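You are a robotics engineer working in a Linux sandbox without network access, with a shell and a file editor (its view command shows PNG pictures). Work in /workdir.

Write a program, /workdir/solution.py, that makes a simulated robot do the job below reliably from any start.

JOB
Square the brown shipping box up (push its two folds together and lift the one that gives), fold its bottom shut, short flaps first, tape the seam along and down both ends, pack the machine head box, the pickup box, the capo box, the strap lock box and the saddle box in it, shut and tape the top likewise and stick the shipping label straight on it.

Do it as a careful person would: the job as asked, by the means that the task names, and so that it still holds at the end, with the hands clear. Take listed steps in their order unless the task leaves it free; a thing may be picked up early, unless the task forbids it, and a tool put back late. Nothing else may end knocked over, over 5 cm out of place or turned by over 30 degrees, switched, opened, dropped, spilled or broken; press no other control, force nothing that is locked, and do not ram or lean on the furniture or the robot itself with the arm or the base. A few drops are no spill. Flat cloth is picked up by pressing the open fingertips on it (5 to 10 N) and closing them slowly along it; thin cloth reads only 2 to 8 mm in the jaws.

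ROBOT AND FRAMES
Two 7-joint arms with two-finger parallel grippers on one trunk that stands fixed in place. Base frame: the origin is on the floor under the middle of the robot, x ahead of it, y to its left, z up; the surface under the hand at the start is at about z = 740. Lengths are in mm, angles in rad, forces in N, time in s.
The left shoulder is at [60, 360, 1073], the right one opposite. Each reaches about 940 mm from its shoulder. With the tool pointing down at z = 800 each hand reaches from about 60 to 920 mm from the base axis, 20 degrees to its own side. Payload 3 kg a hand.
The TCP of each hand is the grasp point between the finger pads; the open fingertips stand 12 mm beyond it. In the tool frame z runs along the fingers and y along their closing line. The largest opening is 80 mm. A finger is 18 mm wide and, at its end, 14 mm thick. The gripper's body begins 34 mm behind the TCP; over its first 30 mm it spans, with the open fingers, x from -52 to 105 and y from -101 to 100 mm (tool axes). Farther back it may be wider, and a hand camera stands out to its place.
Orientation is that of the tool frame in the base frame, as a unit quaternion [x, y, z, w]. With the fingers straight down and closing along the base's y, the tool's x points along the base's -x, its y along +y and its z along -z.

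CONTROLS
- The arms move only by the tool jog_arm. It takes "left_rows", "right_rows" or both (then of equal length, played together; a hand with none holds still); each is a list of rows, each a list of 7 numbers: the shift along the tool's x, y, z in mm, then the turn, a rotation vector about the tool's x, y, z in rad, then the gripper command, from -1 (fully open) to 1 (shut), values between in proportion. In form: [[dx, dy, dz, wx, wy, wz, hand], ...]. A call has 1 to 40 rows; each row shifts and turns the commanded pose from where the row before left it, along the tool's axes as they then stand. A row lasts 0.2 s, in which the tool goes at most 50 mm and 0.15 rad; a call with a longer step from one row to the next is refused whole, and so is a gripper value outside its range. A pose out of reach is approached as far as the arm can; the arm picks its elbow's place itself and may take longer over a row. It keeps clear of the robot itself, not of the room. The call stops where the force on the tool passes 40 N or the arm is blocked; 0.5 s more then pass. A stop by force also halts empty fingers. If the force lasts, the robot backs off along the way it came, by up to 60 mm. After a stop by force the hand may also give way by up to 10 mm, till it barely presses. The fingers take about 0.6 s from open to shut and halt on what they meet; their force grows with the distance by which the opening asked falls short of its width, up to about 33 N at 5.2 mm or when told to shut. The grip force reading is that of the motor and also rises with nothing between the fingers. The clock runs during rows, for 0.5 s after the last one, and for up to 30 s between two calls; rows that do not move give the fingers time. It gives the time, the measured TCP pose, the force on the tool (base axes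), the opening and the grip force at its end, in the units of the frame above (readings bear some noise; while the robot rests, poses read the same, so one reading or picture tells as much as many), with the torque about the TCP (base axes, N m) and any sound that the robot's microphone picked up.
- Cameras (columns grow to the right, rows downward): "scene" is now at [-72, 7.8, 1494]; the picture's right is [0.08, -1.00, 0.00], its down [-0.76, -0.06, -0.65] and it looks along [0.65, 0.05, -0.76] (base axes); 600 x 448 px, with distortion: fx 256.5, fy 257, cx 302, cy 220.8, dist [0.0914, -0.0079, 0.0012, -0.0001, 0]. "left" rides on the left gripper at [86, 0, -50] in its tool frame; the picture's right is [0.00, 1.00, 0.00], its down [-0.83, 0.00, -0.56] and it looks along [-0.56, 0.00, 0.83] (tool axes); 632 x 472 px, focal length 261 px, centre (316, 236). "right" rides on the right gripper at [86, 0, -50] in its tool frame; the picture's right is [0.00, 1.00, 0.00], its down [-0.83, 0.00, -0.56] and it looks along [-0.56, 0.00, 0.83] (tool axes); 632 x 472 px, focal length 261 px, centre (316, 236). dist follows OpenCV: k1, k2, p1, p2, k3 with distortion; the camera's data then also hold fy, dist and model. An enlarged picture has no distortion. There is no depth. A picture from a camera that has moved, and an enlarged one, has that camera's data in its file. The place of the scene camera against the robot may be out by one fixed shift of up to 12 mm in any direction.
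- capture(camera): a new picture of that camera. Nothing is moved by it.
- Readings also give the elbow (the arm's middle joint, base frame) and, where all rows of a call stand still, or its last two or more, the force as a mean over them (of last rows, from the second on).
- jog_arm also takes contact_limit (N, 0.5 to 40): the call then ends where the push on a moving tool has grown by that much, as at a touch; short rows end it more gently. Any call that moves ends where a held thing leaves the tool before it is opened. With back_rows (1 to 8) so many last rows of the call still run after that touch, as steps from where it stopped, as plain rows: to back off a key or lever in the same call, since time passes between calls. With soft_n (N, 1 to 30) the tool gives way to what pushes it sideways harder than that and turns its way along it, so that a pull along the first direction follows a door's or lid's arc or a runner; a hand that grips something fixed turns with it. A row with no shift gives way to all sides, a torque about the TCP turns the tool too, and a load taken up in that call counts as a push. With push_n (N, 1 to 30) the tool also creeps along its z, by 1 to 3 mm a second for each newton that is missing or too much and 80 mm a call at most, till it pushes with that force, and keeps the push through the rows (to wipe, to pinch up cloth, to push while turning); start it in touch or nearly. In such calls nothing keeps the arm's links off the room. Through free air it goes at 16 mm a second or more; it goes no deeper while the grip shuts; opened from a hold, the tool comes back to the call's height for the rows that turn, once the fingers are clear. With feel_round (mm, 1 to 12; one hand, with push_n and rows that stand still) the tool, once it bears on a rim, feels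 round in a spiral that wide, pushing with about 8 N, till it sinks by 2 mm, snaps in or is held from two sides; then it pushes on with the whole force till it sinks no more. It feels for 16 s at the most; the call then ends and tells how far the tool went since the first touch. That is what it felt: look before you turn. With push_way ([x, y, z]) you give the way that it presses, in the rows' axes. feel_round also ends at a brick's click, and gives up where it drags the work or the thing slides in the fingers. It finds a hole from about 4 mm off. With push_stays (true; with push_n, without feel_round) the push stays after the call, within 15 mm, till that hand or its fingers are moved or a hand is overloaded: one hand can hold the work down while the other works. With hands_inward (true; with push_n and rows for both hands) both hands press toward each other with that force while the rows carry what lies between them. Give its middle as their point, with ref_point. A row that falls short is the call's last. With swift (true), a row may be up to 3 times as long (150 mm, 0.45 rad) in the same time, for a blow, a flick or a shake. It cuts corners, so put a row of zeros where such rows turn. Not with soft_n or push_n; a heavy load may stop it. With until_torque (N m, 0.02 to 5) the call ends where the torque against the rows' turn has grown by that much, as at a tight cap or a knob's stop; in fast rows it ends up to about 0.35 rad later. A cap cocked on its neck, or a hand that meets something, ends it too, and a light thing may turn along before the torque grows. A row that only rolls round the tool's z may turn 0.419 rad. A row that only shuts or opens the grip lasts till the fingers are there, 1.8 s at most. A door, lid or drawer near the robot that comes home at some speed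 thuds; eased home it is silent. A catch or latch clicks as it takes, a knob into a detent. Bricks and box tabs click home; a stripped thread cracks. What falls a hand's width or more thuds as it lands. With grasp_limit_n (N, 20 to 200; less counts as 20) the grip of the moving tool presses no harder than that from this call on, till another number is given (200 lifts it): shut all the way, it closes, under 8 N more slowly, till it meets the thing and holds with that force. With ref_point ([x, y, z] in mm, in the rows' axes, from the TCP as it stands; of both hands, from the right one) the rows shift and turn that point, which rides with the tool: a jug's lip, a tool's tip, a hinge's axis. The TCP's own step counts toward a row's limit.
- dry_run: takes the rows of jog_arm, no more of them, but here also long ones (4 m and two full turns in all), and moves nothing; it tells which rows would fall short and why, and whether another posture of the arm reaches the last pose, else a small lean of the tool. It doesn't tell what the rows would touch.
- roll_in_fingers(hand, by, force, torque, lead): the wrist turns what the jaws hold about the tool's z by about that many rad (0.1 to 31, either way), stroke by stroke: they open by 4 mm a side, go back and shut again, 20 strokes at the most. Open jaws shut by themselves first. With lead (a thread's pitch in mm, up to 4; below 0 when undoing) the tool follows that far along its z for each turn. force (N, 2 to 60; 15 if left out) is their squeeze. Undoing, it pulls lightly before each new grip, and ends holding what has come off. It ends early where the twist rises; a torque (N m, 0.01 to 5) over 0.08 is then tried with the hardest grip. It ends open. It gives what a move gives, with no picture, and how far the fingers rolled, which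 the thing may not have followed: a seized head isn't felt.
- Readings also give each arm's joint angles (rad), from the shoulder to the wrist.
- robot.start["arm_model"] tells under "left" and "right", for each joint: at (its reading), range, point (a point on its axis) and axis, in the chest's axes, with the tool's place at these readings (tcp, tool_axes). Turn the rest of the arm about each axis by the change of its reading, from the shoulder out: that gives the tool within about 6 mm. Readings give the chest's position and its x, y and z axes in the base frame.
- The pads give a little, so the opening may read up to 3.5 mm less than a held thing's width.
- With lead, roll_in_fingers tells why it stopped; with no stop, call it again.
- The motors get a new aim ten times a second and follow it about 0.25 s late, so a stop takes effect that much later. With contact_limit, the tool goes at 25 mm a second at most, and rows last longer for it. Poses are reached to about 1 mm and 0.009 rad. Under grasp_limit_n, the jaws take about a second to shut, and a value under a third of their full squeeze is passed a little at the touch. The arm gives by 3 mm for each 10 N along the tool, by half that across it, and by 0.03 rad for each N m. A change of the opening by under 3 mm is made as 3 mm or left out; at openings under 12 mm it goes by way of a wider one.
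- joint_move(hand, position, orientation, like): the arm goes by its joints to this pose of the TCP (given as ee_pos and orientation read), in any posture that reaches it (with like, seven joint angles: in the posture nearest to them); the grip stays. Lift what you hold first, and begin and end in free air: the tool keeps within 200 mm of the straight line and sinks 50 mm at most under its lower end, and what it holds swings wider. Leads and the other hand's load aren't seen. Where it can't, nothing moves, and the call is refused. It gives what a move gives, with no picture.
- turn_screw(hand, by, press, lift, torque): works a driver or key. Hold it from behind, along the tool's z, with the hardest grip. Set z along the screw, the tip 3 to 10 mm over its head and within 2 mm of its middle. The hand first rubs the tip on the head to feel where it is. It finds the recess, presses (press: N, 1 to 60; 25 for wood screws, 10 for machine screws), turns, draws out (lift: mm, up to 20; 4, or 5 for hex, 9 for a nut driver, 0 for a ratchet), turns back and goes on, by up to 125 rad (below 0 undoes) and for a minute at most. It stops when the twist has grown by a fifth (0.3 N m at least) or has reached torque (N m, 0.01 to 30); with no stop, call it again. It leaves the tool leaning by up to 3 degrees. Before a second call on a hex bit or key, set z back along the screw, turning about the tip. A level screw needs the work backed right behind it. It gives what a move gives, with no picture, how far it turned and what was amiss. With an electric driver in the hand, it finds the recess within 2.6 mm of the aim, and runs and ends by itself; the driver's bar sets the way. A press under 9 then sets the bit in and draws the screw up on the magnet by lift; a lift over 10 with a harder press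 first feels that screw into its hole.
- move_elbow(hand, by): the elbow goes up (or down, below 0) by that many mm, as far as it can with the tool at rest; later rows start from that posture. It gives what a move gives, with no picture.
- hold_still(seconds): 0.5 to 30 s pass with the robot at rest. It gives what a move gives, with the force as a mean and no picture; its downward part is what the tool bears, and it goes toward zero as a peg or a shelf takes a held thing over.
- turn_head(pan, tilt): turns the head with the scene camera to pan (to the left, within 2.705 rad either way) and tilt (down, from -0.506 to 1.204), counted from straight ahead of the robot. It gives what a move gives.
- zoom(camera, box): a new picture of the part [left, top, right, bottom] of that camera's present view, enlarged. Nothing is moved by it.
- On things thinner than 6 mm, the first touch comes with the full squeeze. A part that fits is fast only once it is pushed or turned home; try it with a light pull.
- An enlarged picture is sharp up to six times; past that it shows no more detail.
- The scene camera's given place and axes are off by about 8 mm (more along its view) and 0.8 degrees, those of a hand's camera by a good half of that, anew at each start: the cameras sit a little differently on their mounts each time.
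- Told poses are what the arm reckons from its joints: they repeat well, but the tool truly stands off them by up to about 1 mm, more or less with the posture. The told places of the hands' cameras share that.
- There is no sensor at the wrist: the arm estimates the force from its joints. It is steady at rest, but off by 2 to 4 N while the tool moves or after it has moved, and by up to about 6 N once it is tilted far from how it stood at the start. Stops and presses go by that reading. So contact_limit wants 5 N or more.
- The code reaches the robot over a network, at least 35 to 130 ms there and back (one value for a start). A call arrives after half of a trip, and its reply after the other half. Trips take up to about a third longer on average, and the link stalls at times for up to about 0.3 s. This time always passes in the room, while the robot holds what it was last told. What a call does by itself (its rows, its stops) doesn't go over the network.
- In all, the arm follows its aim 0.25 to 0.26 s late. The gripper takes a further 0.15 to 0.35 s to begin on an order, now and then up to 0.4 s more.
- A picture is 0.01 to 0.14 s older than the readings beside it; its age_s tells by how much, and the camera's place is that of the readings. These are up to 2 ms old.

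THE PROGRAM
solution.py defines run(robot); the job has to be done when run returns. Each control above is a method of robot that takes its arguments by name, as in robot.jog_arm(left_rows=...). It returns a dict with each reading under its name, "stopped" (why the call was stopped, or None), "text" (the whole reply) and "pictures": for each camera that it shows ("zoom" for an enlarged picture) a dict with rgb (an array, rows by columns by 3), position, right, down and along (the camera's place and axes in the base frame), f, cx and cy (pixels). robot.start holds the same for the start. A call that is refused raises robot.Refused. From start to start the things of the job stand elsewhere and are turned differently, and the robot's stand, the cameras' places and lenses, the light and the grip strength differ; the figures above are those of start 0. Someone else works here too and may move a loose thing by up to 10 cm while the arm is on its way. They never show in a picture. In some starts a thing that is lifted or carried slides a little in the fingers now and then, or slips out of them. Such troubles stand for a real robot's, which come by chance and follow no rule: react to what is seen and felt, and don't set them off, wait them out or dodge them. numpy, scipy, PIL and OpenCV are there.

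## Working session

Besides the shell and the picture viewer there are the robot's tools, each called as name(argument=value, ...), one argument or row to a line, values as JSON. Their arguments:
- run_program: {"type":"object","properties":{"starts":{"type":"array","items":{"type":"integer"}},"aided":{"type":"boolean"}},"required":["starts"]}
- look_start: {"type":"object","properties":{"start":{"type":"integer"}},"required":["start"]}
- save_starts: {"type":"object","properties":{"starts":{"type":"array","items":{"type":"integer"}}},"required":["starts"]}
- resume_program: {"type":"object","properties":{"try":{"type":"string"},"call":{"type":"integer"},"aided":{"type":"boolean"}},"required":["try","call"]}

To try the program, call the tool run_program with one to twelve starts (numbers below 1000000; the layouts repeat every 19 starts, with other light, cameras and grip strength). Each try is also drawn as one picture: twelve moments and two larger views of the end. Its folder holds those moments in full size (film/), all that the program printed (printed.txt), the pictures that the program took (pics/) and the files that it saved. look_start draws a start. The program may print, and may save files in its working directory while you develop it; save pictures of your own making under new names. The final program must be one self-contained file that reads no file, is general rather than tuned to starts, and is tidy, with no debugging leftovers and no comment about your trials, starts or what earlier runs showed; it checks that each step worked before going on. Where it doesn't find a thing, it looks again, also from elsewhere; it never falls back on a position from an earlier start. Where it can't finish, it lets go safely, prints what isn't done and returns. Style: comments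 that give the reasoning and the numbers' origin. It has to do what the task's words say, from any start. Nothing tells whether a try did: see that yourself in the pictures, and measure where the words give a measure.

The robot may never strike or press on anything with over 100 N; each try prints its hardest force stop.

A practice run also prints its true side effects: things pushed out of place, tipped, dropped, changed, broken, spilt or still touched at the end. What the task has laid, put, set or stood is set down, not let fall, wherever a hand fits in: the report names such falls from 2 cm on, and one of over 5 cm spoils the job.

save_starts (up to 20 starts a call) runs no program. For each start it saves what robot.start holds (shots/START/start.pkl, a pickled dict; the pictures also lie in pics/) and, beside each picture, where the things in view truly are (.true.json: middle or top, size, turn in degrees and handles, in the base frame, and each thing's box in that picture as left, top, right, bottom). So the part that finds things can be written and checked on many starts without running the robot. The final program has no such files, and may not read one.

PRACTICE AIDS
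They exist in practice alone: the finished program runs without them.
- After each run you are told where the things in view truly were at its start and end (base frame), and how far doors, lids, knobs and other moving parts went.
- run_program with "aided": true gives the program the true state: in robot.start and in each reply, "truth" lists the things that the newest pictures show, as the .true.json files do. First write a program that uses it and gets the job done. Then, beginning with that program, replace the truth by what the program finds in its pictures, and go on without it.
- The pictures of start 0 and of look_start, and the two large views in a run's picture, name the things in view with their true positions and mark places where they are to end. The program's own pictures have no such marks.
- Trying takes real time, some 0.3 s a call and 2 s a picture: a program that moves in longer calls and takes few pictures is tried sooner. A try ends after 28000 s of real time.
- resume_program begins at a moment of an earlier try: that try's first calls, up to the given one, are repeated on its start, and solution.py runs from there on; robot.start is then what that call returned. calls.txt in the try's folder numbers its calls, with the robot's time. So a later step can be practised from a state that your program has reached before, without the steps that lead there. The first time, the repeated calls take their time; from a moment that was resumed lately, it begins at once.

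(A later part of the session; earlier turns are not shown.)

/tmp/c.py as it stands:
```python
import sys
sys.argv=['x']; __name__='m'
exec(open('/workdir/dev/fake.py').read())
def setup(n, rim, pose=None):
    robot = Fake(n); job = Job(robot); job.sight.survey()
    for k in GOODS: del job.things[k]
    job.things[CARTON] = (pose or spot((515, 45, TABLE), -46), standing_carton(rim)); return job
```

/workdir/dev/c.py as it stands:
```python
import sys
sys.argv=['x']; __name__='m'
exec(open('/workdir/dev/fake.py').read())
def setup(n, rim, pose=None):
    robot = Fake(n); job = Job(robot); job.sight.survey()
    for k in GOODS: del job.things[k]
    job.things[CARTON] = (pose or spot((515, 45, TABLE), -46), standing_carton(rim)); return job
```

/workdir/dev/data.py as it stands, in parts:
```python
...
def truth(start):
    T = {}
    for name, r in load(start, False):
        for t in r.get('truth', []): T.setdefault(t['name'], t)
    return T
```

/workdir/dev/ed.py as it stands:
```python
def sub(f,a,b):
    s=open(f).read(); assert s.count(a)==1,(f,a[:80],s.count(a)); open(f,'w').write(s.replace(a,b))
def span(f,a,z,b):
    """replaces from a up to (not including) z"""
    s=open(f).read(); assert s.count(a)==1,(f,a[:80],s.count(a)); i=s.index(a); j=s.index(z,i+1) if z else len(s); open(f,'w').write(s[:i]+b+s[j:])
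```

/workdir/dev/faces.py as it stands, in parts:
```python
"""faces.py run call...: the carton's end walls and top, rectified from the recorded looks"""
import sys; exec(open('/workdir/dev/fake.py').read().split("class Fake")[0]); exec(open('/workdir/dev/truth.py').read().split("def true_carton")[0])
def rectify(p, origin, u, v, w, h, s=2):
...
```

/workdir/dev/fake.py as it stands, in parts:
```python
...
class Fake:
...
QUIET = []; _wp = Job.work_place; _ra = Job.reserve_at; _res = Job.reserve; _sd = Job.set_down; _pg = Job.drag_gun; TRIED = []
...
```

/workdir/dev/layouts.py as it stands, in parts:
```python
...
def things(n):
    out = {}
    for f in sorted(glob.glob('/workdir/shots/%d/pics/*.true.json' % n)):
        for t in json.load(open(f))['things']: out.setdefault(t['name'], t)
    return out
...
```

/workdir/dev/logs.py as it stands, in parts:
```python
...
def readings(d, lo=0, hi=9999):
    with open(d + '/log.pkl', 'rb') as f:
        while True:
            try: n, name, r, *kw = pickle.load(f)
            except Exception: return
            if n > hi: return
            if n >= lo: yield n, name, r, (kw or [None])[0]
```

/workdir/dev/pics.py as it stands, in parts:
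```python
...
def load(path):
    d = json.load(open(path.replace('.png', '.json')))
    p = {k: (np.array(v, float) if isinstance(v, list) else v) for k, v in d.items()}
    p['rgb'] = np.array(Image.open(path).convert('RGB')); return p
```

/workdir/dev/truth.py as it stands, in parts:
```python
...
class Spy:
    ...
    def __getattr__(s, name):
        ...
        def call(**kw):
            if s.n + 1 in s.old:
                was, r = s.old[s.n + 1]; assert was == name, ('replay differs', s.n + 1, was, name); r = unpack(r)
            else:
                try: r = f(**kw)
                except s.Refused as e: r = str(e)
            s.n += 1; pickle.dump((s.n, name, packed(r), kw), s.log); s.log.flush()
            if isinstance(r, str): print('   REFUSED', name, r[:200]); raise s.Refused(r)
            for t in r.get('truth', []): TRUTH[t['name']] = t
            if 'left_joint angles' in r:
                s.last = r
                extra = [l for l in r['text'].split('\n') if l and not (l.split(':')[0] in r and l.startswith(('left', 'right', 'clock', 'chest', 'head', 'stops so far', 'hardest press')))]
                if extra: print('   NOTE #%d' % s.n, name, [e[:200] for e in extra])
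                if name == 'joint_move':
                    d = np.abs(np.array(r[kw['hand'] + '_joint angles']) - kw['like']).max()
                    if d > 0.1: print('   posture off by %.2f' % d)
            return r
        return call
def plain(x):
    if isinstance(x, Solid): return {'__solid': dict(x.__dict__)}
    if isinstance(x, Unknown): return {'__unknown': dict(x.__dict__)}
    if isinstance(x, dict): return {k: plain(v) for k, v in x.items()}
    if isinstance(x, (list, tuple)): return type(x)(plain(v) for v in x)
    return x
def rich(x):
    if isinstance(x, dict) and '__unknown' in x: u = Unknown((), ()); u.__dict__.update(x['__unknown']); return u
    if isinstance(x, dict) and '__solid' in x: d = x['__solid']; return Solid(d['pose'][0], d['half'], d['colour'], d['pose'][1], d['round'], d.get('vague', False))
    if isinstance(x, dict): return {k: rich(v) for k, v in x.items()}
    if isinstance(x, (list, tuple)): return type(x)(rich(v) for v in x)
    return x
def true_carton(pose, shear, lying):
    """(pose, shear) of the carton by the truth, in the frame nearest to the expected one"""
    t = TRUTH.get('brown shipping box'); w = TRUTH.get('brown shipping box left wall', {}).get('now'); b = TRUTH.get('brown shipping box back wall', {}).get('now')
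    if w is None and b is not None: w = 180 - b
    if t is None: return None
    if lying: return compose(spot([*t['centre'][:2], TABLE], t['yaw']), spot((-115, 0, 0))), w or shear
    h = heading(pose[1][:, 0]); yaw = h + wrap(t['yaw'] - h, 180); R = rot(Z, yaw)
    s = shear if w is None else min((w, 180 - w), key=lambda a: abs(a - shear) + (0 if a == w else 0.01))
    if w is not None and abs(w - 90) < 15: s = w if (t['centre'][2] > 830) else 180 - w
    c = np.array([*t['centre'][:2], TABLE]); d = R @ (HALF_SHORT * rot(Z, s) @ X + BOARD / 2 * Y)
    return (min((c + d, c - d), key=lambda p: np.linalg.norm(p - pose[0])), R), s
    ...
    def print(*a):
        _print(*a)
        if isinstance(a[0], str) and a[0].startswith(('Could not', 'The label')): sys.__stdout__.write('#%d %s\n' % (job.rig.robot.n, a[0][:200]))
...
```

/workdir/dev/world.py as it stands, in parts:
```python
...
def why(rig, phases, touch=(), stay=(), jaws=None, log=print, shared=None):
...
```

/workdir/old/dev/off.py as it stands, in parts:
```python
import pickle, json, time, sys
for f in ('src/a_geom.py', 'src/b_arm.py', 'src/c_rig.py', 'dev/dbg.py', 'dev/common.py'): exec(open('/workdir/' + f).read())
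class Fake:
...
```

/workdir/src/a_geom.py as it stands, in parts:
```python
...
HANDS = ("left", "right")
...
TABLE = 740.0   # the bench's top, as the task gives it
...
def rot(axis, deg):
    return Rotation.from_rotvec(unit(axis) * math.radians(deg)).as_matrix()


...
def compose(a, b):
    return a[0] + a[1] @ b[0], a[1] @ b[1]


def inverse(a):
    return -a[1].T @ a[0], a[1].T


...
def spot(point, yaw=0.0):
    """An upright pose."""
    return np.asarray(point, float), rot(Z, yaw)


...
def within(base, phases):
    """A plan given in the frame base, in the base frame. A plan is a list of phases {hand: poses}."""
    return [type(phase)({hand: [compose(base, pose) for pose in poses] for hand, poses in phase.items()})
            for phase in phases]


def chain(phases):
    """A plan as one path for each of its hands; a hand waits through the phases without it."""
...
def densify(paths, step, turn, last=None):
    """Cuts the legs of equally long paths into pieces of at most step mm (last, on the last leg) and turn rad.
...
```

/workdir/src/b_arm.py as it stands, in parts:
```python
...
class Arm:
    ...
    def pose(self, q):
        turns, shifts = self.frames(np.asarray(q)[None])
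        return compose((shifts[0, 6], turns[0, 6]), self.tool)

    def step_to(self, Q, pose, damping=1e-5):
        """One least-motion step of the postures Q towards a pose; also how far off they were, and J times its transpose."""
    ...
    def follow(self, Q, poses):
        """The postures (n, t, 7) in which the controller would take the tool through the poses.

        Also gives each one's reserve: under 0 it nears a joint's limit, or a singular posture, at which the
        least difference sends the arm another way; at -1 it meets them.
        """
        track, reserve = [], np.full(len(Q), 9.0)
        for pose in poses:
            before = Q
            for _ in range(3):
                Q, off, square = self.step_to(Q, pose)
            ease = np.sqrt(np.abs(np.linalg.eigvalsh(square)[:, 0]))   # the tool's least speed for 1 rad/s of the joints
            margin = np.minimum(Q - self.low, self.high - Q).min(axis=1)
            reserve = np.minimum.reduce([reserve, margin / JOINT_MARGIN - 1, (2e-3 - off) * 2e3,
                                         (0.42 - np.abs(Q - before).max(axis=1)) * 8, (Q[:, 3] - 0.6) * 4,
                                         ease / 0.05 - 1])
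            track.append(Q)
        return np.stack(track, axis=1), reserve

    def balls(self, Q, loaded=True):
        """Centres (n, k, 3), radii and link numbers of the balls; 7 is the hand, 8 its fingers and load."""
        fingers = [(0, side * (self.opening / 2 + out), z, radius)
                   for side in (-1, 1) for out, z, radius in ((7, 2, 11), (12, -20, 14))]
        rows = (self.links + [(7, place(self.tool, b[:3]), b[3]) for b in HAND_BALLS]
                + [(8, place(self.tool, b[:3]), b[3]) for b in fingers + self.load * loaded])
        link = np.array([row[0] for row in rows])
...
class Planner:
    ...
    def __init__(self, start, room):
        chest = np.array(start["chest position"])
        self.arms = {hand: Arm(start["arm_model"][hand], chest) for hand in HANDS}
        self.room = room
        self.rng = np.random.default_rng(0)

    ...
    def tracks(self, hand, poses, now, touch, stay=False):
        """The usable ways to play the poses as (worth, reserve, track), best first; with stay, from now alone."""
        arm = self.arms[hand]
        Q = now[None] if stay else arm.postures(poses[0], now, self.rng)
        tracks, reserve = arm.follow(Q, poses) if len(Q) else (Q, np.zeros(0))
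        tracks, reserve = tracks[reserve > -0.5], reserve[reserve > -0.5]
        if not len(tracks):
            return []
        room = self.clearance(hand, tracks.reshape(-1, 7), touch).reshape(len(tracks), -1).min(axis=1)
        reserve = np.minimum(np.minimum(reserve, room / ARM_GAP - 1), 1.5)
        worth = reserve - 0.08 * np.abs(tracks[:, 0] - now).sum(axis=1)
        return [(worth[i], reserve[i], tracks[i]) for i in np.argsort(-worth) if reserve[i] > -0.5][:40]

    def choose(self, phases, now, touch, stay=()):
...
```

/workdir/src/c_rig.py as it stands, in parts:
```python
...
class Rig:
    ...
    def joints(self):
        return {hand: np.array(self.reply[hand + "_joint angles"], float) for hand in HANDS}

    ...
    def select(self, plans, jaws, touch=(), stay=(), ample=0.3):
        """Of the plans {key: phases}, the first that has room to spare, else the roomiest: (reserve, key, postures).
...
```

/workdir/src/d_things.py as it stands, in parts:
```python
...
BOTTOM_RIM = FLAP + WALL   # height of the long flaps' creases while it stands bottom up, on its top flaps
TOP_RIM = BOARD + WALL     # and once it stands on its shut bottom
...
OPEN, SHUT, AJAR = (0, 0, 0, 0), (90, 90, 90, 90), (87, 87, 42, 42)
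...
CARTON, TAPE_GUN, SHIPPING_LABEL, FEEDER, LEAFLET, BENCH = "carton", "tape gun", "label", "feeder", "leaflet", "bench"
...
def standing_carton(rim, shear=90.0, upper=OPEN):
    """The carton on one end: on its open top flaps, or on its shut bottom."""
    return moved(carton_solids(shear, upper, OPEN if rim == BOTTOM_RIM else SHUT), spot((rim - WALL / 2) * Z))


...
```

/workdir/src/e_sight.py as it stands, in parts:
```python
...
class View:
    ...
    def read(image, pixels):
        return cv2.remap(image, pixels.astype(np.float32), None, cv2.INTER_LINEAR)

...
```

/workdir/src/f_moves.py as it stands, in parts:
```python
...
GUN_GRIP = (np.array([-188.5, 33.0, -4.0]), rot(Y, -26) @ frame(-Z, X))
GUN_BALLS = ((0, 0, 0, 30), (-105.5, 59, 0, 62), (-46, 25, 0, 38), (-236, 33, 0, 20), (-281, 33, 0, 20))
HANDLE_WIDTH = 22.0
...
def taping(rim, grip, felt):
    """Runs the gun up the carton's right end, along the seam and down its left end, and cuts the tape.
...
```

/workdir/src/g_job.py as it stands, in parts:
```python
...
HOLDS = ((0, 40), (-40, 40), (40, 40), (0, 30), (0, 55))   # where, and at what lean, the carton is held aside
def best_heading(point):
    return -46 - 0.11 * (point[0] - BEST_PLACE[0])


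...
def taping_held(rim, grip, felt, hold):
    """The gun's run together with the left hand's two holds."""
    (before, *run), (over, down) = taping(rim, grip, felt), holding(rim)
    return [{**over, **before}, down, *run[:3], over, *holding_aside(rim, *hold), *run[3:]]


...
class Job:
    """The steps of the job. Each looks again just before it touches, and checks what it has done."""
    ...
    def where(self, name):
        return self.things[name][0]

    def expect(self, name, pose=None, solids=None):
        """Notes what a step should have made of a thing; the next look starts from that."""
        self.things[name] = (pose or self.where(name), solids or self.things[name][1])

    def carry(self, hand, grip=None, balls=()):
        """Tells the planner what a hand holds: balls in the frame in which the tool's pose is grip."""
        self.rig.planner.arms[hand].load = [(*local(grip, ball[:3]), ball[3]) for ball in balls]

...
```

```bash
cd /workdir; cat dev/world.py | sed -n 1,80p; cat dev/logs.py; sed -n 129,175p runs/084_start67/trace.txt | cut -c1-180; cat /tmp/smoke.out
```

```text
# ---- development: rough truth of each layout
import json, glob, pickle, os, time
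np.set_printoptions(precision=1, suppress=True, linewidth=170)
MATS = {0: (702, 43), 1: (653, 42), 2: (702, 141), 5: (702, 43), 15: (702, 43), 16: (852, 94), 18: (852, 42), **{k: (752, 42) for k in (3, 4, 6, 7, 10, 13, 14)}, **{k: (652, 43) for k in (8, 9, 11, 12, 17)}}
LEAF = {0: (854, 113, -96), 1: (773, 213, -107), 2: (849, 212, -89), 5: (883, 213, -89), 8: (774, 132, -90), 17: (774, 132, -90), 9: (804, 193, -85), 11: (774, 90, -97), 12: (783, 99, -75), 13: (911, 232, -87), 15: (846, 141, -90), 16: (1005, 225, -85), 18: (985, 125, -84), **{k: (875, 130, -90) for k in (3, 4, 6, 7, 10, 14)}}
def layout_things(n):
    out = {}
    for f in sorted(glob.glob('/workdir/shots/%d/pics/*.true.json' % n)):
        for t in json.load(open(f))['things']: out.setdefault(t['name'], t)
    for k, t in json.load(open('/workdir/dev/layout_truth.json'))[str(n)].items(): out.setdefault(k, t)
    return out
def true_pose(name, T):
    if name in GOODS and name in T: return spot([*T[name]['centre'][:2], TABLE], T[name]['yaw'])
    if name == TAPE_GUN and 'red tape gun' in T: t = T['red tape gun']; return compose(spot(t['centre'], t['yaw']), spot((141.5, -50.5, 0)))
    if name == SHIPPING_LABEL and 'shipping label' in T: t = T['shipping label']; return spot(t['centre'], t['yaw'] + 90)
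def fill_room(room, n):
    T = layout_things(n); room.things[BENCH] = (spot((*MATS[n], TABLE)), MAT); room.bound(room.things[BENCH][0], MAT_HALF)
    for name in GOODS: room.things[name] = (true_pose(name, T), goods_solids(name))
    room.things[TAPE_GUN] = (true_pose(TAPE_GUN, T), GUN); room.things[SHIPPING_LABEL] = (true_pose(SHIPPING_LABEL, T), LABEL)
    t = T['brown shipping box']; room.things[CARTON] = (compose(spot([*t['centre'][:2], TABLE], t['yaw']), spot((-115, 0, 0))), lying_carton(FLAT))
    room.things[LEAFLET] = (spot([*LEAF[n][:2], TABLE], LEAF[n][2]), LEAFLET_BOARD)
def why(rig, phases, touch=(), stay=(), jaws=None, log=print, shared=None):
    P = rig.planner; paths = chain(phases); now = {h: q if h in stay or h in paths else PARKED[h] for h, q in rig.joints().items()}
    for h in HANDS: P.arms[h].opening = (jaws or {}).get(h, rig.opening(h))
    ends = np.cumsum([len(next(iter(p.values()))) for p in phases]); ph = lambda leg: int(np.searchsorted(ends, leg))
    dense, legs = densify({h: [p[0]] + list(p) for h, p in paths.items()}, 30, 0.12); best = {}
    for h in paths:
        arm = P.arms[h]; Q = now[h][None] if h in stay else arm.postures(dense[h][0], now[h], P.rng)
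        if not len(Q): log('     %s first pose unreachable %s' % (h, dense[h][0][0])); continue
        T, res = arm.follow(Q, dense[h]); cl = np.array([P.clearance(h, t, touch).min() for t in T])
        i = int(np.argmax(np.minimum(res, cl / ARM_GAP - 1))); t = T[i]; c, r, link = arm.balls(t); k = int(np.argmin(P.clearance(h, t, touch)))
        bonus = 15. * (link >= 7); parts = {}
        def note(n, gp, ok): gp = np.where(ok, gp + bonus, 999); parts[n] = (gp.min(), link[gp.argmin()])
        note('bench', c[k, :, 2] - TABLE - r, (link >= 2) & (link < 8)); note('wall', (c[k] - rig.room.wall[0]) @ rig.room.wall[1] - r, link >= 2)
        for n, (pose, solids) in rig.room.things.items(): note(n, np.min([s.gaps(local(pose, c[k])) for s in solids], axis=0) - r, (link >= 2) & ((link < 5) | (n not in touch)))
        n = min(parts, key=parts.get); m = np.minimum(t - arm.low, arm.high - t); j = np.unravel_index(m.argmin(), m.shape)
        log('     %s res %.1f (j%d %.2f ph%d) clear %.0f ph%d [%s %.0f link%d] q0 %s' % (h[0], res[i], j[1] + 1, m.min(), ph(legs[j[0]]), cl[i], ph(legs[k]), n, *parts[n], np.round(t[0], 1)))
        joins = next(k for k, p in enumerate(phases) if h in p); t = t.copy(); t[[ph(l) < joins for l in legs]] = now[h]; best[h] = t
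    m = ball_gap(*[x for h in HANDS for x in P.shape(h, best.get(h, np.tile(now[h], (len(legs), 1))), True)]); m[[ph(l) >= (shared or 99) for l in legs]] = 999; k = int(m.argmin())
    B = [P.arms[h].balls(best.get(h, np.tile(now[h], (len(legs), 1)))[k:k + 1]) for h in HANDS]; D = np.linalg.norm(B[0][0][0][:, None] - B[1][0][0], axis=2) - B[0][1][:, None] - B[1][1]; a, b = np.unravel_index(D.argmin(), D.shape)
    log('     mutual %.0f ph%d links %d %d at %s' % (m.min(), ph(legs[k]), B[0][2][a], B[1][2][b], B[0][0][0][a].round()))
    if os.environ.get('DRAW'): draw(rig, {h: best.get(h, np.tile(now[h], (len(legs), 1)))[k] for h in HANDS})
def draw(rig, q, out='/tmp/m.png'):
    S = 0.5; tiles = []
    for a, b, o in ((-Y, -X, (640, 1000)), (X, -Z, (150, 1600))):
        im = np.full((560, 620, 3), 255, np.uint8); px = lambda p: (int((p @ a + o[0]) * S), int((p @ b + o[1]) * S))
        for name, (pose, solids) in rig.room.things.items():
            for s in solids:
                pts = place(compose(pose, s.pose), np.array([[i, j, k] for i in (-1, 1) for j in (-1, 1) for k in (-1, 1)]) * s.half); cv2.polylines(im, [cv2.convexHull(np.array([px(p) for p in pts]))], True, (120, 120, 120))
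        for h, col in (('left', (200, 0, 0)), ('right', (0, 0, 200))):
            c, r, link = rig.planner.arms[h].balls(q[h][None])
            for p, rr in zip(c[0], r): cv2.circle(im, px(p), int(rr * S), col)
        tiles.append(im)
    cv2.imwrite(out, np.hstack(tiles))
def plan_view(things, title='', extra=(), S=0.36):
    im = np.full((290, 380, 3), 255, np.uint8); px = lambda p: (int((640 - p[1]) * S * 0.95), int((1020 - p[0]) * S))
    for name, (pose, solids) in [*things.items(), *extra]:
        for s in moved(solids, pose)[:1 if name in (BENCH, LEAFLET) else 99]:
            pts = place(s.pose, [np.array([cos(a), sin(a), 0]) * s.half for a in range(0, 360, 20)]) if s.round else s.corners
            col = dict(green=(0, 150, 0), blue=(255, 0, 0), red=(0, 0, 220), yellow=(0, 190, 220), purple=(200, 0, 160), brown=(60, 110, 160), mat=(230, 200, 160)).get((s.colour or 'x').split()[0], (90, 90, 90))
            cv2.polylines(im, [cv2.convexHull(np.array([px(p) for p in pts]))], True, (0, 0, 0) if name == 'x' else col)
    for x in range(300, 1000, 100):
        for y in range(-400, 600, 100): im[px((x, y))[1], px((x, y))[0]] = 0
    cv2.drawMarker(im, px((500, 0)), (0, 0, 0), 0, 6); cv2.putText(im, title, (4, 14), 0, 0.45, (0, 0, 0)); im[-1] = im[:, -1] = 0
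    return im
import pickle, glob, numpy as np
np.set_printoptions(precision=2, suppress=True, linewidth=200)
def readings(d, lo=0, hi=9999):
    with open(d + '/log.pkl', 'rb') as f:
        while True:
            try: n, name, r, *kw = pickle.load(f)
            except Exception: return
            if n > hi: return
            if n >= lo: yield n, name, r, (kw or [None])[0]
   plan () 1.5
   look #241 tape gun slr share 0.88 of 2047 moved [-0.  -2.4] -0.5  ERR [-0.  -1.1] 0.5  4s
   458 #242 move(chain([over, near]))          r F[-0.7  1.  -0.9] d[-0.6  0.  -0.5] w50.0
   460 #243 move(down, contact_limit=12)       r F[-0.8  3.   2.7] d[-1.1  0.5  1.4] w50.0
   462 #244 if not take({"right": HANDLE_WIDTH r F[-0.3  3.2  0.5] d[-0.4  0.1  0.8] w22.0
   465 #245 move(lift, step=20)                r F[-0.9  1.2 -8.2] d[-0.7 -0.3  0. ] w22.0
   plan (40, 40) -0.0
   posture off by 0.15
   look #255 carton sl share 0.91 of 1832 moved [-0.   0.1] 0.1  ERR [ 1.  -1.4] 0.7 BOX [450.0, -15.0, 877.0] y-45.0 t90 bbf:90.3 fbf:90.3 lbf:90 lw:89.9 rbf:90 rw:89.9 5s
   held #258 tape gun shift [2.4 0.  5.3] turn [ 0.  -2.1  0. ] ERR [-2.4 -0.3  0.1]
   498 #259 move(chain([over, down]), step=12, l F[-0.7  2.5 19.5] d[0.2 0.4 7.7] w79.9 | r F[ 0.4  2.  -6.2] d[-0.4  0.5  0.1] w22.0
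   500 #260 go(1, 10)                          l F[-0.7  1.8 19.1] d[0.2 0.3 7.7] w79.9 | r F[ 3.   2.1 -6.5] d[-0.4 -0.6  0.1] w22.0
   501 #261 feel(-X, 4.5, 6 + WALL_GIVE)       l F[-0.6  1.4 19. ] d[0.1 0.2 7.7] w79.9 | r F[ 2.8  3.9 -8.6] d[ 0.3 -0.3  0.3] w22.0
   502 #262 feel(-X, 4.5, 6 + WALL_GIVE)       l F[-0.9  1.7 19.3] d[0.1 0.2 7.7] w79.9 | r F[ 2.3  3.5 -8.4] d[ 0.1 -0.3  0. ] w22.0
   504 #263 feel(-X, 4.5, 6 + WALL_GIVE)       l F[-0.7  1.5 19.1] d[0.1 0.2 7.7] w79.9 | r F[ 1.7  2.7 -8.7] d[ 0.1 -0.4 -0.3] w22.0
   505 #264 feel(-X, 4.5, 6 + WALL_GIVE)       l F[-1.   2.  19.4] d[0.1 0.2 7.7] w79.9 | r F[ 1.6  4.2 -8.2] d[ 0.4 -0.7  0.3] w22.0
   506 #265 feel(-X, 4.5, 6 + WALL_GIVE)       l F[-1.   1.8 19.4] d[0.1 0.2 7.7] w79.9 | r F[ 3.9  1.8 -9.6] d[ 1.1 -1.2 -0.1] w22.0
   508 #266 feel(-X, 4.5, 6 + WALL_GIVE)       l F[-1.   1.8 19.3] d[0.1 0.2 7.7] w79.9 | r F[ 3.4  0.5 -7.5] d[ 1.4 -1.6  0.2] w22.0
   509 #267 feel(-X, 4.5, 6 + WALL_GIVE)       l F[-2.   0.9 19.8] d[0.4 0.5 7.7] w79.9 | r F[ 5.1 -0.5 -7.6] d[ 1.8 -2.6 -0.1] w22.0
   NOTE #268 jog_arm ['heard: rip, rip']
   519 #269 laid = {"near end": go(2, 5)}      l F[-0.3  1.4 19. ] d[0.7 0.8 7.7] w79.9 | r F[ 0.8  3.2 -6.9] d[-0.3  0.3 -0.2] w22.0
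   520 #270 feel(-Z, 10, 4 + TOP_GIVE)         l F[-0.8  1.3 19.5] d[0.7 0.8 7.7] w79.9 | r F[ 1.1  3.7 -7.3] d[-0.4  0.3 -0.3] w22.0
   522 #271 feel(-Z, 10, 4 + TOP_GIVE)         l F[-0.8  1.4 19.7] d[0.7 0.8 7.7] w79.9 | r F[ 1.1  7.  -6.3] d[-0.4  0.4  0.1] w22.0
   523 #272 feel(-Z, 10, 4 + TOP_GIVE)         l F[-0.7  1.4 19.3] d[0.7 0.8 7.7] w79.9 | r F[ 0.8  4.5 -3.1] d[-0.4 -0.8  0.9] w22.0
   NOTE #273 jog_arm ['heard: rip']
   524 #273 feel(-Z, 10, 4 + TOP_GIVE)         l F[-0.5  1.4 19.3] d[0.7 0.8 7.7] w79.9 | r F[1.5 4.3 3. ] d[-0.8 -0.8  3. ] w22.0
   NOTE #274 jog_arm ['heard: rip']
   527 #274 go(3, 6)                           l F[-0.4  1.3 19.1] d[0.6 0.8 7.7] w79.9 | r F[1.5 1.1 0.4] d[-0.1 -1.3  2.9] w22.0
   529 #275 move({"left": over["left"]}, step= l F[ 1.5  0.3 -0.7] d[-0.3  0.4 -0.1] w79.9
   plan (40, 40) 0.4
   537 #278 move(down, step=15, last=GENTLY)   l F[-3.5  2.  17.1] d[0.1 0.1 6.9] w79.9 | r F[2.  4.3 2.1] d[-0.6 -0.9  3.1] w22.0
   NOTE #279 jog_arm ['heard: rip, rip, rip, rip, rip']
   544 #279 laid["seam"] = go(4, 10)           l F[-1.5  1.8 16.1] d[0.6 0.6 6.9] w79.9 | r F[ 1.2  1.8 -0.5] d[-0.3 -1.   2. ] w21.8
   NOTE #280 jog_arm ['heard: rip']
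   551 #280 laid["far end"] = go(5, 5) | go(6, l F[-0.9  0.8 16.5] d[1.2 0.4 7.2] w79.9 | r F[-0.7  8.1 -6.7] d[-2.3  1.2  0.6] w22.0
   NOTE #281 jog_arm ['heard: rip']
   554 #281 laid["far end"] = go(5, 5) | go(6, l F[ 1.5 -1.2 16.2] d[ 1.5 -0.5  7. ] w79.9 | r F[-3.3 10.2 -6. ] d[-3.9  2.9  0.7] w22.1
   NOTE #282 jog_arm ['heard: snap']
   559 #282 go(7, 4)                           l F[ 1.1 -1.  16.2] d[ 1.6 -0.5  6.9] w79.9 | r F[-1.3  5.  -8.4] d[-0.1  0.4  0.5] w22.1
   562 #283 go(8, 8)                           l F[ 1.2 -1.5 16.3] d[ 1.6 -0.5  7. ] w79.9 | r F[ 3.2 -0.4 -8.6] d[ 0.2 -0.5  0.3] w22.1
   563 #284 move(over)                         l F[ 2.2 -1.4  0. ] d[ 0.  -0.8  1.1] w79.9 | r F[ 0.8  3.6 -9.1] d[ 0.  -0.3  0.5] w22.1
   plan 0 1.5
   589 #294 move(near, step=25)                r F[ 0.1  0.3 -6. ] d[0.7 0.4 0.2] w22.0
   591 #295 move(down, step=8)                 r F[-0.1  4.1 -5.3] d[0.6 0.6 0.1] w22.0
   594 #296 grip({"right": 50})                r F[ 0.3  1.9 -0.9] d[0.5 0.5 0.2] w50.0
   595 #297 move(lift)                         r F[ 1.4  3.4 -4.5] d[-0.1  0.  -0.6] w50.0
   look #299 carton sl share 0.84 of 2409 moved [1.4 1.2] 0.3 [94.2 92.9] ERR [ 2.4 -1.2] 0.4 BOX [453.0, -16.0, 877.0] y-45.0 t90 bbf:90.2 fbf:90.2 lbf:90 lw:89.9 rbf:90 rw:89.9 4
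```

```bash
cd /workdir; cat > /tmp/d1.py <<'E'
exec(open('/workdir/dev/c.py').read()); exec(open('/workdir/dev/logs.py').read())
src=open('/workdir/dev/truth.py').read(); exec(src[src.index('def plain'):src.index('def true_carton')])
st=rich(pickle.load(open('/workdir/runs/084_start67/step_06.pkl','rb')))
R={n:r for n,name,r,kw in readings('/workdir/runs/084_start67',186,212) if 'left_joint angles' in r}
robot=Fake(10); robot.start=dict(robot.start,**{k:v for k,v in st['start'].items() if k in('arm_model','chest position')}); job=Job(robot); g=job.rig
job.things.update(st['things']); g.room.wall,g.room.front=st['wall'],st['front']; del job.things[TAPE_GUN]; job.carry('right',GUN_GRIP,GUN_BALLS)
job.expect(CARTON,solids=standing_carton(BOTTOM_RIM,upper=SHUT)); carton=job.where(CARTON)
np.set_printoptions(precision=2)
for n in (sorted(R)):
    if n in (189,196,206,211,212): print(n,R[n]['right_joint angles'],R[n]['left_joint angles'])
g.reply=R[212]; g.aim={h:g.pose(h) for h in HANDS}
grip=compose(inverse((np.array([2,0,4.7]),rot(Y,-2))),GUN_GRIP)
for key in HOLDS:
    ph=within(carton,taping_held(BOTTOM_RIM,grip,np.array([-2,0,0.]),key))[6:]
    print(key,g.select({0:ph},{},[CARTON],stay=['right'])[0])
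    why(g,[{**ph[0],'right':[g.aim['right']]}]+ph[1:],[CARTON],['right'])
E
python3 /tmp/d1.py; cat /tmp/smoke.out
```

```text
189 [-1.026, 1.405, 1.386, 2.005, -1.213, 0.169, 0.234] [0.147, -0.705, 0.222, 2.649, 0.342, 0.935, -0.325]
196 [-1.026, 1.388, 1.375, 2.009, -1.222, 0.152, 0.257] [0.356, -0.03, 0.372, 2.618, 1.173, 0.047, -1.23]
206 [-0.51, 0.129, 0.876, 2.328, -0.714, -0.469, 0.328] [0.356, -0.03, 0.372, 2.618, 1.173, 0.045, -1.229]
211 [-0.372, 0.075, 0.859, 2.41, -0.459, -0.489, 0.176] [0.356, -0.03, 0.372, 2.618, 1.175, 0.045, -1.232]
212 [-0.374, 0.075, 0.859, 2.409, -0.466, -0.487, 0.185] [0.22, -0.309, 0.408, 2.649, 0.686, 0.319, -0.761]
(0, 40) -9
     l res 2.5 (j4 1.14 ph1) clear 118 ph0 [wall 118 link2] q0 [ 0.2  0.4  0.   1.8  0.6  1.4 -2.3]
     r res -8.5 (j6 -0.90 ph4) clear 113 ph4 [bench 118 link8] q0 [-0.4  0.1  0.9  2.4 -0.5 -0.5  0.2]
     mutual -82 ph3 links 1 4 at [  43.  292. 1073.]
(-40, 40) -9
     l res 2.8 (j4 1.00 ph1) clear 109 ph0 [wall 109 link2] q0 [ 0.2  0.3 -0.   1.9  0.6  1.4 -2.4]
     r res -8.5 (j6 -0.90 ph4) clear 113 ph4 [bench 118 link8] q0 [-0.4  0.1  0.9  2.4 -0.5 -0.5  0.2]
     mutual -82 ph3 links 1 4 at [  43.  292. 1073.]
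(40, 40) -9
     l res 2.1 (j2 1.23 ph3) clear 139 ph0 [wall 139 link2] q0 [ 0.3  0.5 -0.1  1.6  0.6  1.5 -2.3]
     r res -8.5 (j6 -0.90 ph4) clear 113 ph4 [bench 118 link8] q0 [-0.4  0.1  0.9  2.4 -0.5 -0.5  0.2]
     mutual -75 ph3 links 1 4 at [  36.  294. 1073.]
(0, 30) -9
     l res 2.6 (j4 1.06 ph1) clear 119 ph0 [wall 119 link2] q0 [ 0.2  0.3  0.1  1.9  0.4  1.3 -2.2]
     r res -8.5 (j6 -0.90 ph4) clear 113 ph4 [bench 118 link8] q0 [-0.4  0.1  0.9  2.4 -0.5 -0.5  0.2]
     mutual -82 ph3 links 1 4 at [  43.  292. 1073.]
(0, 55) -9
     l res 2.3 (j2 1.20 ph2) clear 108 ph0 [wall 108 link2] q0 [ 0.1  0.5  0.   1.7  0.7  1.6 -2.4]
     r res -8.5 (j6 -0.90 ph4) clear 113 ph4 [bench 118 link8] q0 [-0.4  0.1  0.9  2.4 -0.5 -0.5  0.2]
     mutual -87 ph3 links 1 4 at [  48.  291. 1073.]
```

```bash
cd /workdir; cat >> /tmp/d1.py <<'E'
print('----')
g.reply=R[189]; g.aim={h:g.pose(h) for h in HANDS}
arm=g.planner.arms['right']
for name,gr,felt in (('nominal',GUN_GRIP,np.zeros(3)),('real',grip,np.array([-1,0,0.]))):
    ph=within(carton,taping(BOTTOM_RIM,gr,felt)); poses=densify({'right':[g.aim['right']]+chain(ph)['right']},30,0.12)[0]['right']
    T,res=arm.follow(g.joints()['right'][None],poses); print(name,res); 
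    e=[np.sqrt(np.linalg.eigvalsh(arm.step_to(q[None],p)[2])[0,0]) for q,p in zip(T[0],poses)]
    for q,x in list(zip(T[0],e))[::3]: print('  ',q,'%.3f'%x)
for key in HOLDS: 
    r=g.select({0:within(carton,taping_held(BOTTOM_RIM,GUN_GRIP,np.zeros(3),key))},{'left':80},[CARTON]); print(key,r[0],r[2])
E
python3 /tmp/d1.py | sed -n '/----/,$p'; cat /tmp/smoke.out
```

```text
----
nominal [-8.41]
   [-1.03  1.41  1.39  2.01 -1.21  0.17  0.23] 0.131
   [-1.01  1.25  1.37  2.07 -1.27  0.07  0.43] 0.103
   [-1.02  1.04  1.41  2.09 -1.34  0.05  0.56] 0.088
   [-0.94  0.64  1.34  2.01 -1.94 -0.09  1.28] 0.062
   [-1.    0.67  1.56  2.12 -2.14  0.17  1.39] 0.121
   [-0.97  0.6   1.69  2.21 -2.2   0.36  1.47] 0.126
   [-0.89  0.44  1.78  2.26 -2.14  0.53  1.48] 0.097
   [-0.73  0.27  1.77  2.24 -2.03  0.64  1.47] 0.067
   [-0.08  0.13  1.27  2.18 -1.9   0.77  1.4 ] 0.079
   [ 0.18  0.34  1.2   2.14 -1.97  1.12  1.22] 0.119
   [ 0.39  0.49  1.08  2.11 -2.06  1.34  1.11] 0.152
   [ 0.47  0.58  1.    2.11 -2.14  1.42  1.12] 0.169
   [ 0.33  0.52  1.07  2.16 -2.13  1.28  1.27] 0.158
   [ 0.05  0.37  1.22  2.21 -2.08  0.98  1.48] 0.121
real [-50.76]
   [-1.03  1.39  1.37  2.01 -1.24  0.11  0.27] 0.116
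   [-1.    1.21  1.33  2.07 -1.31 -0.    0.49] 0.082
   [-1.    0.97  1.36  2.09 -1.38 -0.05  0.64] 0.061
   [-0.74  0.33  1.03  2.2  -1.06 -0.41  0.6 ] 0.064
   [-0.45  0.1   0.88  2.37 -0.6  -0.48  0.25] 0.060
   [-0.16  0.03  0.89  2.47  0.1  -0.51 -0.32] 0.056
   [ 0.16  0.15  0.93  2.35  0.84 -0.68 -1.07] 0.093
   [ 0.43  0.34  0.91  2.18  1.07 -0.93 -1.41] 0.131
   [ 0.69  0.54  0.84  1.97  1.13 -1.17 -1.67] 0.145
   [ 0.88  0.7   0.75  1.8   1.1  -1.33 -1.86] 0.143
   [ 1.01  0.84  0.65  1.68  1.05 -1.43 -1.99] 0.138
   [ 1.04  0.93  0.6   1.67  0.99 -1.46 -1.96] 0.140
   [ 0.93  0.86  0.67  1.8   0.99 -1.4  -1.78] 0.150
   [ 0.72  0.69  0.8   1.98  1.   -1.26 -1.55] 0.157
(0, 40) -0.0017069112815103482 {'left': array([ 0.2 , -0.31,  0.43,  2.65,  0.68,  0.32, -0.75]), 'right': array([-1.05,  1.61,  1.49,  1.98, -1.44,  0.34,  0.32])}
(-40, 40) -0.0017069112813713483 {'left': array([ 0.2 , -0.31,  0.43,  2.65,  0.68,  0.32, -0.75]), 'right': array([-1.05,  1.61,  1.49,  1.98, -1.44,  0.34,  0.32])}
(40, 40) -0.0017069112814585008 {'left': array([ 0.2 , -0.31,  0.43,  2.65,  0.68,  0.32, -0.75]), 'right': array([-1.05,  1.61,  1.49,  1.98, -1.44,  0.34,  0.32])}
(0, 30) -9 None
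(0, 55) -0.0017069112814585008 {'left': array([ 0.2 , -0.31,  0.43,  2.65,  0.68,  0.32, -0.75]), 'right': array([-1.05,  1.61,  1.49,  1.98, -1.44,  0.34,  0.32])}
```

```bash
cd /workdir; cat /tmp/smoke.out; cat src/a_geom.py | sed -n 1,155p
```

```text
"""Erect a shipping carton, tape it, pack five small boxes in it, close it and label it.

Lengths are in mm and angles in degrees, except joint angles and the robot's rows (rad).
A pose is a pair (position, rotation matrix) in the base frame.
"""
import math
from collections import namedtuple
from contextlib import contextmanager, suppress

import cv2
import numpy as np
from scipy.spatial.transform import Rotation

X, Y, Z = np.eye(3)
HANDS = ("left", "right")
ORIGIN = (np.zeros(3), np.eye(3))
TABLE = 740.0   # the bench's top, as the task gives it


class Failed(Exception):
    """A step did not work out; the text says what was seen or felt."""


# ---------------------------------------------------------------- geometry

def unit(v):
    v = np.asarray(v, float)
    return v / np.linalg.norm(v)


def sin(deg):
    return math.sin(math.radians(deg))


def cos(deg):
    return math.cos(math.radians(deg))


def wrap(deg, period=360.0):
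    return (deg + period / 2) % period - period / 2


def heading(v):
    return math.degrees(math.atan2(v[1], v[0]))


def slope(deg):
    """The direction that rises by deg from x."""
    return np.array([cos(deg), 0.0, sin(deg)])


def rot(axis, deg):
    return Rotation.from_rotvec(unit(axis) * math.radians(deg)).as_matrix()


def frame(z, x):
    """The rotation whose z axis is z and whose x axis comes nearest to x."""
    z = unit(z)
    x = unit(np.asarray(x, float) - z * np.dot(x, z))
    return np.column_stack([x, np.cross(z, x), z])


def turn_between(R0, R1):
    """The turn from R0 to R1 as a rotation vector in R0's axes (rad)."""
    return Rotation.from_matrix(R0.T @ R1).as_rotvec()


def compose(a, b):
    return a[0] + a[1] @ b[0], a[1] @ b[1]


def inverse(a):
    return -a[1].T @ a[0], a[1].T


def place(pose, points):
    """Points given in a pose's frame, in the base frame."""
    return np.asarray(points, float) @ pose[1].T + pose[0]


def local(pose, points):
    return (np.asarray(points, float) - pose[0]) @ pose[1]


def spot(point, yaw=0.0):
    """An upright pose."""
    return np.asarray(point, float), rot(Z, yaw)


class Afresh(dict):
    """A phase that the left arm goes to by its joints, in whatever posture suits the phases after it."""


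def within(base, phases):
    """A plan given in the frame base, in the base frame. A plan is a list of phases {hand: poses}."""
    return [type(phase)({hand: [compose(base, pose) for pose in poses] for hand, poses in phase.items()})
            for phase in phases]


def chain(phases):
    """A plan as one path for each of its hands; a hand waits through the phases without it."""
    paths = {}
    for hand in HANDS:
        own = [phase[hand] for phase in phases if hand in phase]
        for phase in phases if own else []:
            path = paths.setdefault(hand, [])
            path += phase.get(hand) or (path[-1:] or own[0][:1]) * len(next(iter(phase.values())))
    return paths


def apart(a, b):
    """How far two poses are from each other, in mm and in degrees."""
    return np.linalg.norm(a[0] - b[0]), math.degrees(np.linalg.norm(turn_between(a[1], b[1])))


def shifted(pose, by):
    return pose[0] + by, pose[1]


def tool_at(point, R, feature):
    """The tool pose that brings a point of the hand (tool axes) to a point of the room."""
    return np.asarray(point, float) - R @ np.asarray(feature, float), R


def between(a, b, share):
    turn = Rotation.from_rotvec(turn_between(a[1], b[1]) * share).as_matrix()
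    return a[0] + (b[0] - a[0]) * share, a[1] @ turn


def densify(paths, step, turn, last=None):
    """Cuts the legs of equally long paths into pieces of at most step mm (last, on the last leg) and turn rad.

    Returns the poses after each piece, and for each the index of the waypoint it leads to.
    """
    out, legs = {hand: [] for hand in paths}, []
    count = len(next(iter(paths.values())))
    for k in range(1, count):
        n = max(max(np.linalg.norm(p[k][0] - p[k - 1][0]) / (last if last and k == count - 1 else step),
                    np.linalg.norm(turn_between(p[k - 1][1], p[k][1])) / turn) for p in paths.values())
        n = max(1, math.ceil(n - 1e-6))
        legs += [k] * n
        for hand, p in paths.items():
            out[hand] += [between(p[k - 1], p[k], (i + 1) / n) for i in range(n)]
    return out, legs


def steps(a, b, size):
    """Values from a to b, both included, at most size apart."""
    return np.linspace(a, b, max(1, math.ceil(abs(b - a) / size)) + 1)


def grid(middle, reach, size=20):
    """Points at one height round a middle, at most size apart."""
    return np.array([middle + [x, y, 0] for x in steps(-reach, reach, size) for y in steps(-reach, reach, size)])
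```

```bash
cd /workdir; grep -h "held #" runs/08[0-9]_*/trace.txt | cut -c1-110 | head -30; cat > /tmp/mc.py <<'E'
exec(open('/workdir/dev/c.py').read())
np.set_printoptions(precision=2)
rng=np.random.default_rng(1)
def sagged(shift,turn): return compose(inverse((np.array(shift,float),rot(Y,turn))),GUN_GRIP)
def mc(job,rim,ph_of,post,N=20):
    g=job.rig; arm=g.planner.arms['right']; bad=0; devs=[]
    nom=None
    for k in range(N+1):
        gr=sagged([2+rng.normal()*1.5*(k>0),0,4.7+rng.normal()*2*(k>0)],-2+rng.normal()*(k>0)); felt=rng.normal(0,2.5,3)*[1,0,1]*(k>0)
        car=compose(job.where(CARTON),spot([*rng.normal(0,1.5,2)*(k>0),0],rng.normal(0,0.5)*(k>0)))
        poses=densify({'right':[arm.pose(post)]+chain(within(car,taping(rim,gr,felt)))['right']},12,0.08)[0]['right']
        T,res=arm.follow(post[None],poses); m=np.minimum(T[0]-arm.low,arm.high-T[0]).min()
        if nom is None: nom=T[0,-1]
        bad+=m<0.03; devs.append(np.abs(T[0,-1]-nom).max())
    return bad,max(devs)
for rim in (BOTTOM_RIM,TOP_RIM):
  for p in ((450,-15),(470,45),(515,45),(515,-20),(560,45),(515,110),(580,0),(450,100)):
    pose=spot((*p,TABLE),best_heading(p)); job=setup(0,rim,pose); g=job.rig
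    for k in (TAPE_GUN,SHIPPING_LABEL): del job.things[k]
    job.expect(CARTON,solids=standing_carton(rim,upper=SHUT)); job.carry('right',GUN_GRIP,GUN_BALLS); QUIET.append(0); t=time.time()
    sp,key,post=g.select({h:within(pose,taping_held(rim,GUN_GRIP,np.zeros(3),h)) for h in HOLDS},{'left':80},[CARTON])
    print(rim,p,'%.2f'%sp,key,post and post['right'],post and mc(job,rim,None,post['right']),'%.0fs'%(time.time()-t),flush=True)
E
timeout 550 python3 /tmp/mc.py; cat /tmp/smoke.out
```

```text
   held #181 tape gun shift [ 0.7 -0.   7.6] turn [-0.  -2.7 -0. ] ERR [-0.  -0.6 -0.1]
   held #175 tape gun shift [ 2.3 -0.   9.6] turn [ 0.  -2.7 -0. ] ERR [-2.8  0.2 -3.1]
   held #498 tape gun shift [1.7 0.  9.5] turn [ 0.  -2.4 -0. ] ERR [-1.8  0.2 -2.8]
   held #194 tape gun shift [ 0.5 -0.   4.5] turn [ 0.  -2.2 -0. ] ERR [-1.9 -0.7  0.8]
   held #505 tape gun shift [ 0.1 -0.   2.8] turn [ 0.  -1.7  0. ] ERR [-1.3 -0.2  1.3]
   held #174 tape gun shift [ 1.3 -0.  10.8] turn [ 0.  -3.6  0. ] ERR [-0.9 -0.1 -0.9]
   held #612 tape gun shift [ 2.1 -0.   8.8] turn [-0.  -2.4 -0. ] ERR [-0.6  0.2 -2.1]
   held #179 tape gun shift [1.7 0.  4.5] turn [-0.  -2.2  0. ] ERR [-1.4 -1.1  0.5]
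   held #514 tape gun shift [1.2 0.  4.9] turn [-0.  -2.1 -0. ] ERR [-1.4 -0.4  0.3]
   held #564 tape gun shift [0.9 0.  4. ] turn [ 0. -2. -0.] ERR [-1.  -0.9  1. ]
   held #611 tape gun shift [ 1.7 -0.   4.1] turn [ 0. -2. -0.] ERR [-0.9 -0.2  0.8]
   held #195 tape gun shift [ 2.  -0.   4.7] turn [-0. -2.  0.] ERR [-2.2 -0.7  0.3]
   held #258 tape gun shift [2.4 0.  5.3] turn [ 0.  -2.1  0. ] ERR [-2.4 -0.3  0.1]
   held #574 tape gun shift [1.7 0.  5.4] turn [-0.  -2.1 -0. ] ERR [-1.4 -0.3  0.2]
187.0 (450, -15) 0.00 (0, 55) [ 1.92 -1.61 -1.64  2.14 -1.17  0.4   0.02] (np.int64(0), np.float64(0.09439659546256429)) 3s
187.0 (470, 45) 0.11 (40, 40) [ 2.08 -1.46 -1.72  2.08 -1.21  0.22  0.18] (np.int64(8), np.float64(2.013954684563178)) 3s
187.0 (515, 45) 0.18 (-40, 40) [-1.05  1.5   1.43  1.99 -1.35  0.24  0.31] (np.int64(0), np.float64(0.07015665119204817)) 3s
187.0 (515, -20) 0.08 (40, 40) [-1.19  1.51  1.45  2.05 -1.14  0.29  0.07] (np.int64(1), np.float64(1.923897635878149)) 4s
187.0 (560, 45) -0.00 (0, 40) [-1.04  1.61  1.49  1.91 -1.55  0.33  0.44] (np.int64(0), np.float64(0.06788650892071679)) 3s
187.0 (515, 110) -9.00 None None None 3s
187.0 (580, 0) 0.62 (0, 40) [-1.1   1.48  1.42  1.92 -1.32  0.23  0.3 ] (np.int64(0), np.float64(0.05516825641332401)) 1s
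187.0 (450, 100) -0.46 (-40, 40) [-0.94  1.47  1.42  2.02 -1.37  0.22  0.35] (np.int64(0), np.float64(0.05809810481012034)) 4s
104.6 (450, -15) -9.00 None None None 1s
104.6 (470, 45) 0.28 (-40, 40) [-0.7   1.16  0.97  1.6  -2.39 -0.42  1.62] (np.int64(0), np.float64(0.07838647447881852)) 5s
104.6 (515, 45) 0.62 (0, 40) [-0.72  1.22  1.04  1.51 -2.61 -0.37  1.83] (np.int64(0), np.float64(0.06668265309702193)) 2s
104.6 (515, -20) -9.00 None None None 1s
104.6 (560, 45) 0.62 (0, 40) [-0.7   1.2   0.97  1.49 -2.38 -0.34  1.67] (np.int64(0), np.float64(0.06844559137047534)) 2s
104.6 (515, 110) -0.47 (-40, 40) [-0.82  1.46  1.21  1.84 -1.58  0.02  0.56] (np.int64(0), np.float64(0.08536862630060904)) 6s
104.6 (580, 0) 0.42 (0, 40) [-0.74  1.19  0.94  1.44 -2.43 -0.41  1.72] (np.int64(0), np.float64(0.07613403629320148)) 2s
104.6 (450, 100) 0.33 (0, 40) [-0.59  1.14  0.92  1.66 -2.13 -0.38  1.4 ] (np.int64(0), np.float64(0.05776332116045335)) 2s
survey benc 751 42 -0.0 (0.85) cart [ 0.1 -0. ] 0.0 (1.00) leaf 872 129 -90.0 (0.99) tape [-0.  -0.1] 0.0 (1.00) labe [-0.  -0.1] -0.0 (0.99) mach [-0.  0.] -0.0 (0.99) pick [-0.  0.] 0.0 (0.99) capo [ 0. -0.] -0.0 (0.99) stra [-0. -0.] 0.0 (0.99) sadd [0. 0.] 0.0 (0.98)
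smoke ended
```

```bash
cd /workdir; PYTHONPATH=dev python3 - <<'E'
from ed import *
sub('src/b_arm.py','''            track.append(Q)
        return np.stack(track, axis=1), reserve
''','''            track.append(Q)
        return np.stack(track, axis=1), reserve

    def fickleness(self, tracks, poses):
        """By how much (rad) the tracks change if the path is 7 mm off; near a singular posture they may fork."""
        offs = np.repeat(7 * np.vstack([np.eye(3), -np.eye(3)]), len(tracks), axis=0)
        others, _ = self.follow(np.tile(tracks[:, 0], (6, 1)), [(p + offs, R) for p, R in poses])
        return np.abs(others.reshape(6, *tracks.shape) - tracks).max(axis=(0, 2, 3))
''')
sub('src/b_arm.py','''        worth = reserve - 0.08 * np.abs(tracks[:, 0] - now).sum(axis=1)
        return [(worth[i], reserve[i], tracks[i]) for i in np.argsort(-worth) if reserve[i] > -0.5][:40]
''','''        way = 0.08 * np.abs(tracks[:, 0] - now).sum(axis=1)
        tracks, reserve, way = (values[np.argsort(way - reserve)[:40]] for values in (tracks, reserve, way))
        if not stay:
            reserve = np.minimum(reserve, 2 - arm.fickleness(tracks, poses) / 0.2)
        return [(reserve[i] - way[i], reserve[i], tracks[i]) for i in np.argsort(way - reserve) if reserve[i] > -0.5]
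''')
sub('src/b_arm.py','ease / 0.05 - 1','ease / 0.04 - 1')
sub('src/f_moves.py','''GUN_BALLS = (''','''SAGGED_GRIP = compose(inverse((np.array([1.5, 0, 6.0]), rot(Y, -2.3))), GUN_GRIP)   # as measured once it is lifted
GUN_BALLS = (''')
E
sed -i 's/taping_held(rim,GUN_GRIP/taping_held(rim,SAGGED_GRIP/' /tmp/mc.py; grep -n "def told_held" -A5 dev/truth.py | cut -c1-220 | tail -4; timeout 550 python3 /tmp/mc.py
```

```text
101-    record(s, 'held', name, tool=tool, grip=grip, solids=solids); t = TRUTH.get('red tape gun' if name == TAPE_GUN else name); d = compose(grip, inverse(new))
102-    print('   held #%d' % s.rig.robot.n, name, 'UNSEEN' if new is grip else ('shift %s turn %s' % (d[0], np.degrees(turn_between(np.eye(3), d[1])))), 'ERR %s' % (local(pose, t['centre']) - ([-141.5, 50.5, 0] if name 
103-    return new
104-def told_survey(s):
187.0 (450, -15) 0.00 (40, 40) [ 1.91 -1.61 -1.66  2.16 -1.18  0.35  0.02] (np.int64(0), np.float64(0.09864438762908989)) 7s
187.0 (470, 45) 0.24 (-40, 40) [-1.07  1.5   1.42  2.07 -1.3   0.21  0.23] (np.int64(0), np.float64(0.07996381705563138)) 5s
187.0 (515, 45) 0.53 (0, 40) [-1.05  1.47  1.4   2.   -1.37  0.17  0.34] (np.int64(0), np.float64(0.068333533089592)) 2s
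187.0 (515, -20) 0.00 (0, 55) [-1.2   1.61  1.48  2.05 -1.28  0.32  0.14] (np.int64(0), np.float64(0.14447765961202808)) 7s
187.0 (560, 45) 0.37 (0, 55) [-1.02  1.47  1.39  1.91 -1.49  0.16  0.48] (np.int64(0), np.float64(0.06686642494034656)) 5s
187.0 (515, 110) -9.00 None None None 4s
187.0 (580, 0) 0.62 (-40, 40) [-1.1   1.47  1.4   1.93 -1.36  0.17  0.34] (np.int64(0), np.float64(0.05519716123715712)) 2s
187.0 (450, 100) -0.22 (0, 55) [-0.94  1.5   1.42  2.02 -1.47  0.2   0.41] (np.int64(0), np.float64(0.06116396322181883)) 5s
104.6 (450, -15) -9.00 None None None 1s
104.6 (470, 45) 0.55 (0, 40) [-0.74  1.19  0.99  1.66 -2.29 -0.39  1.47] (np.int64(0), np.float64(0.08512922509255505)) 2s
104.6 (515, 45) 0.59 (0, 40) [-0.73  1.18  0.95  1.65 -2.09 -0.37  1.32] (np.int64(0), np.float64(0.0874806703049491)) 3s
104.6 (515, -20) 0.08 (0, 55) [-0.84  1.24  1.04  1.53 -2.57 -0.45  1.73] (np.int64(0), np.float64(0.06314101895938506)) 3s
104.6 (560, 45) 0.59 (0, 40) [-0.74  1.2   0.95  1.63 -1.98 -0.32  1.23] (np.int64(0), np.float64(0.08373926521195374)) 2s
104.6 (515, 110) 0.05 (-40, 40) [-0.7   1.29  1.06  1.67 -2.01 -0.2   1.18] (np.int64(0), np.float64(0.09141022821703171)) 6s
104.6 (580, 0) 0.56 (0, 40) [-0.77  1.19  0.91  1.54 -2.12 -0.39  1.4 ] (np.int64(0), np.float64(0.05623441313724342)) 2s
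104.6 (450, 100) 0.44 (0, 40) [-0.66  1.21  1.01  1.7  -2.16 -0.31  1.33] (np.int64(0), np.float64(0.08440984737240509)) 2s
```

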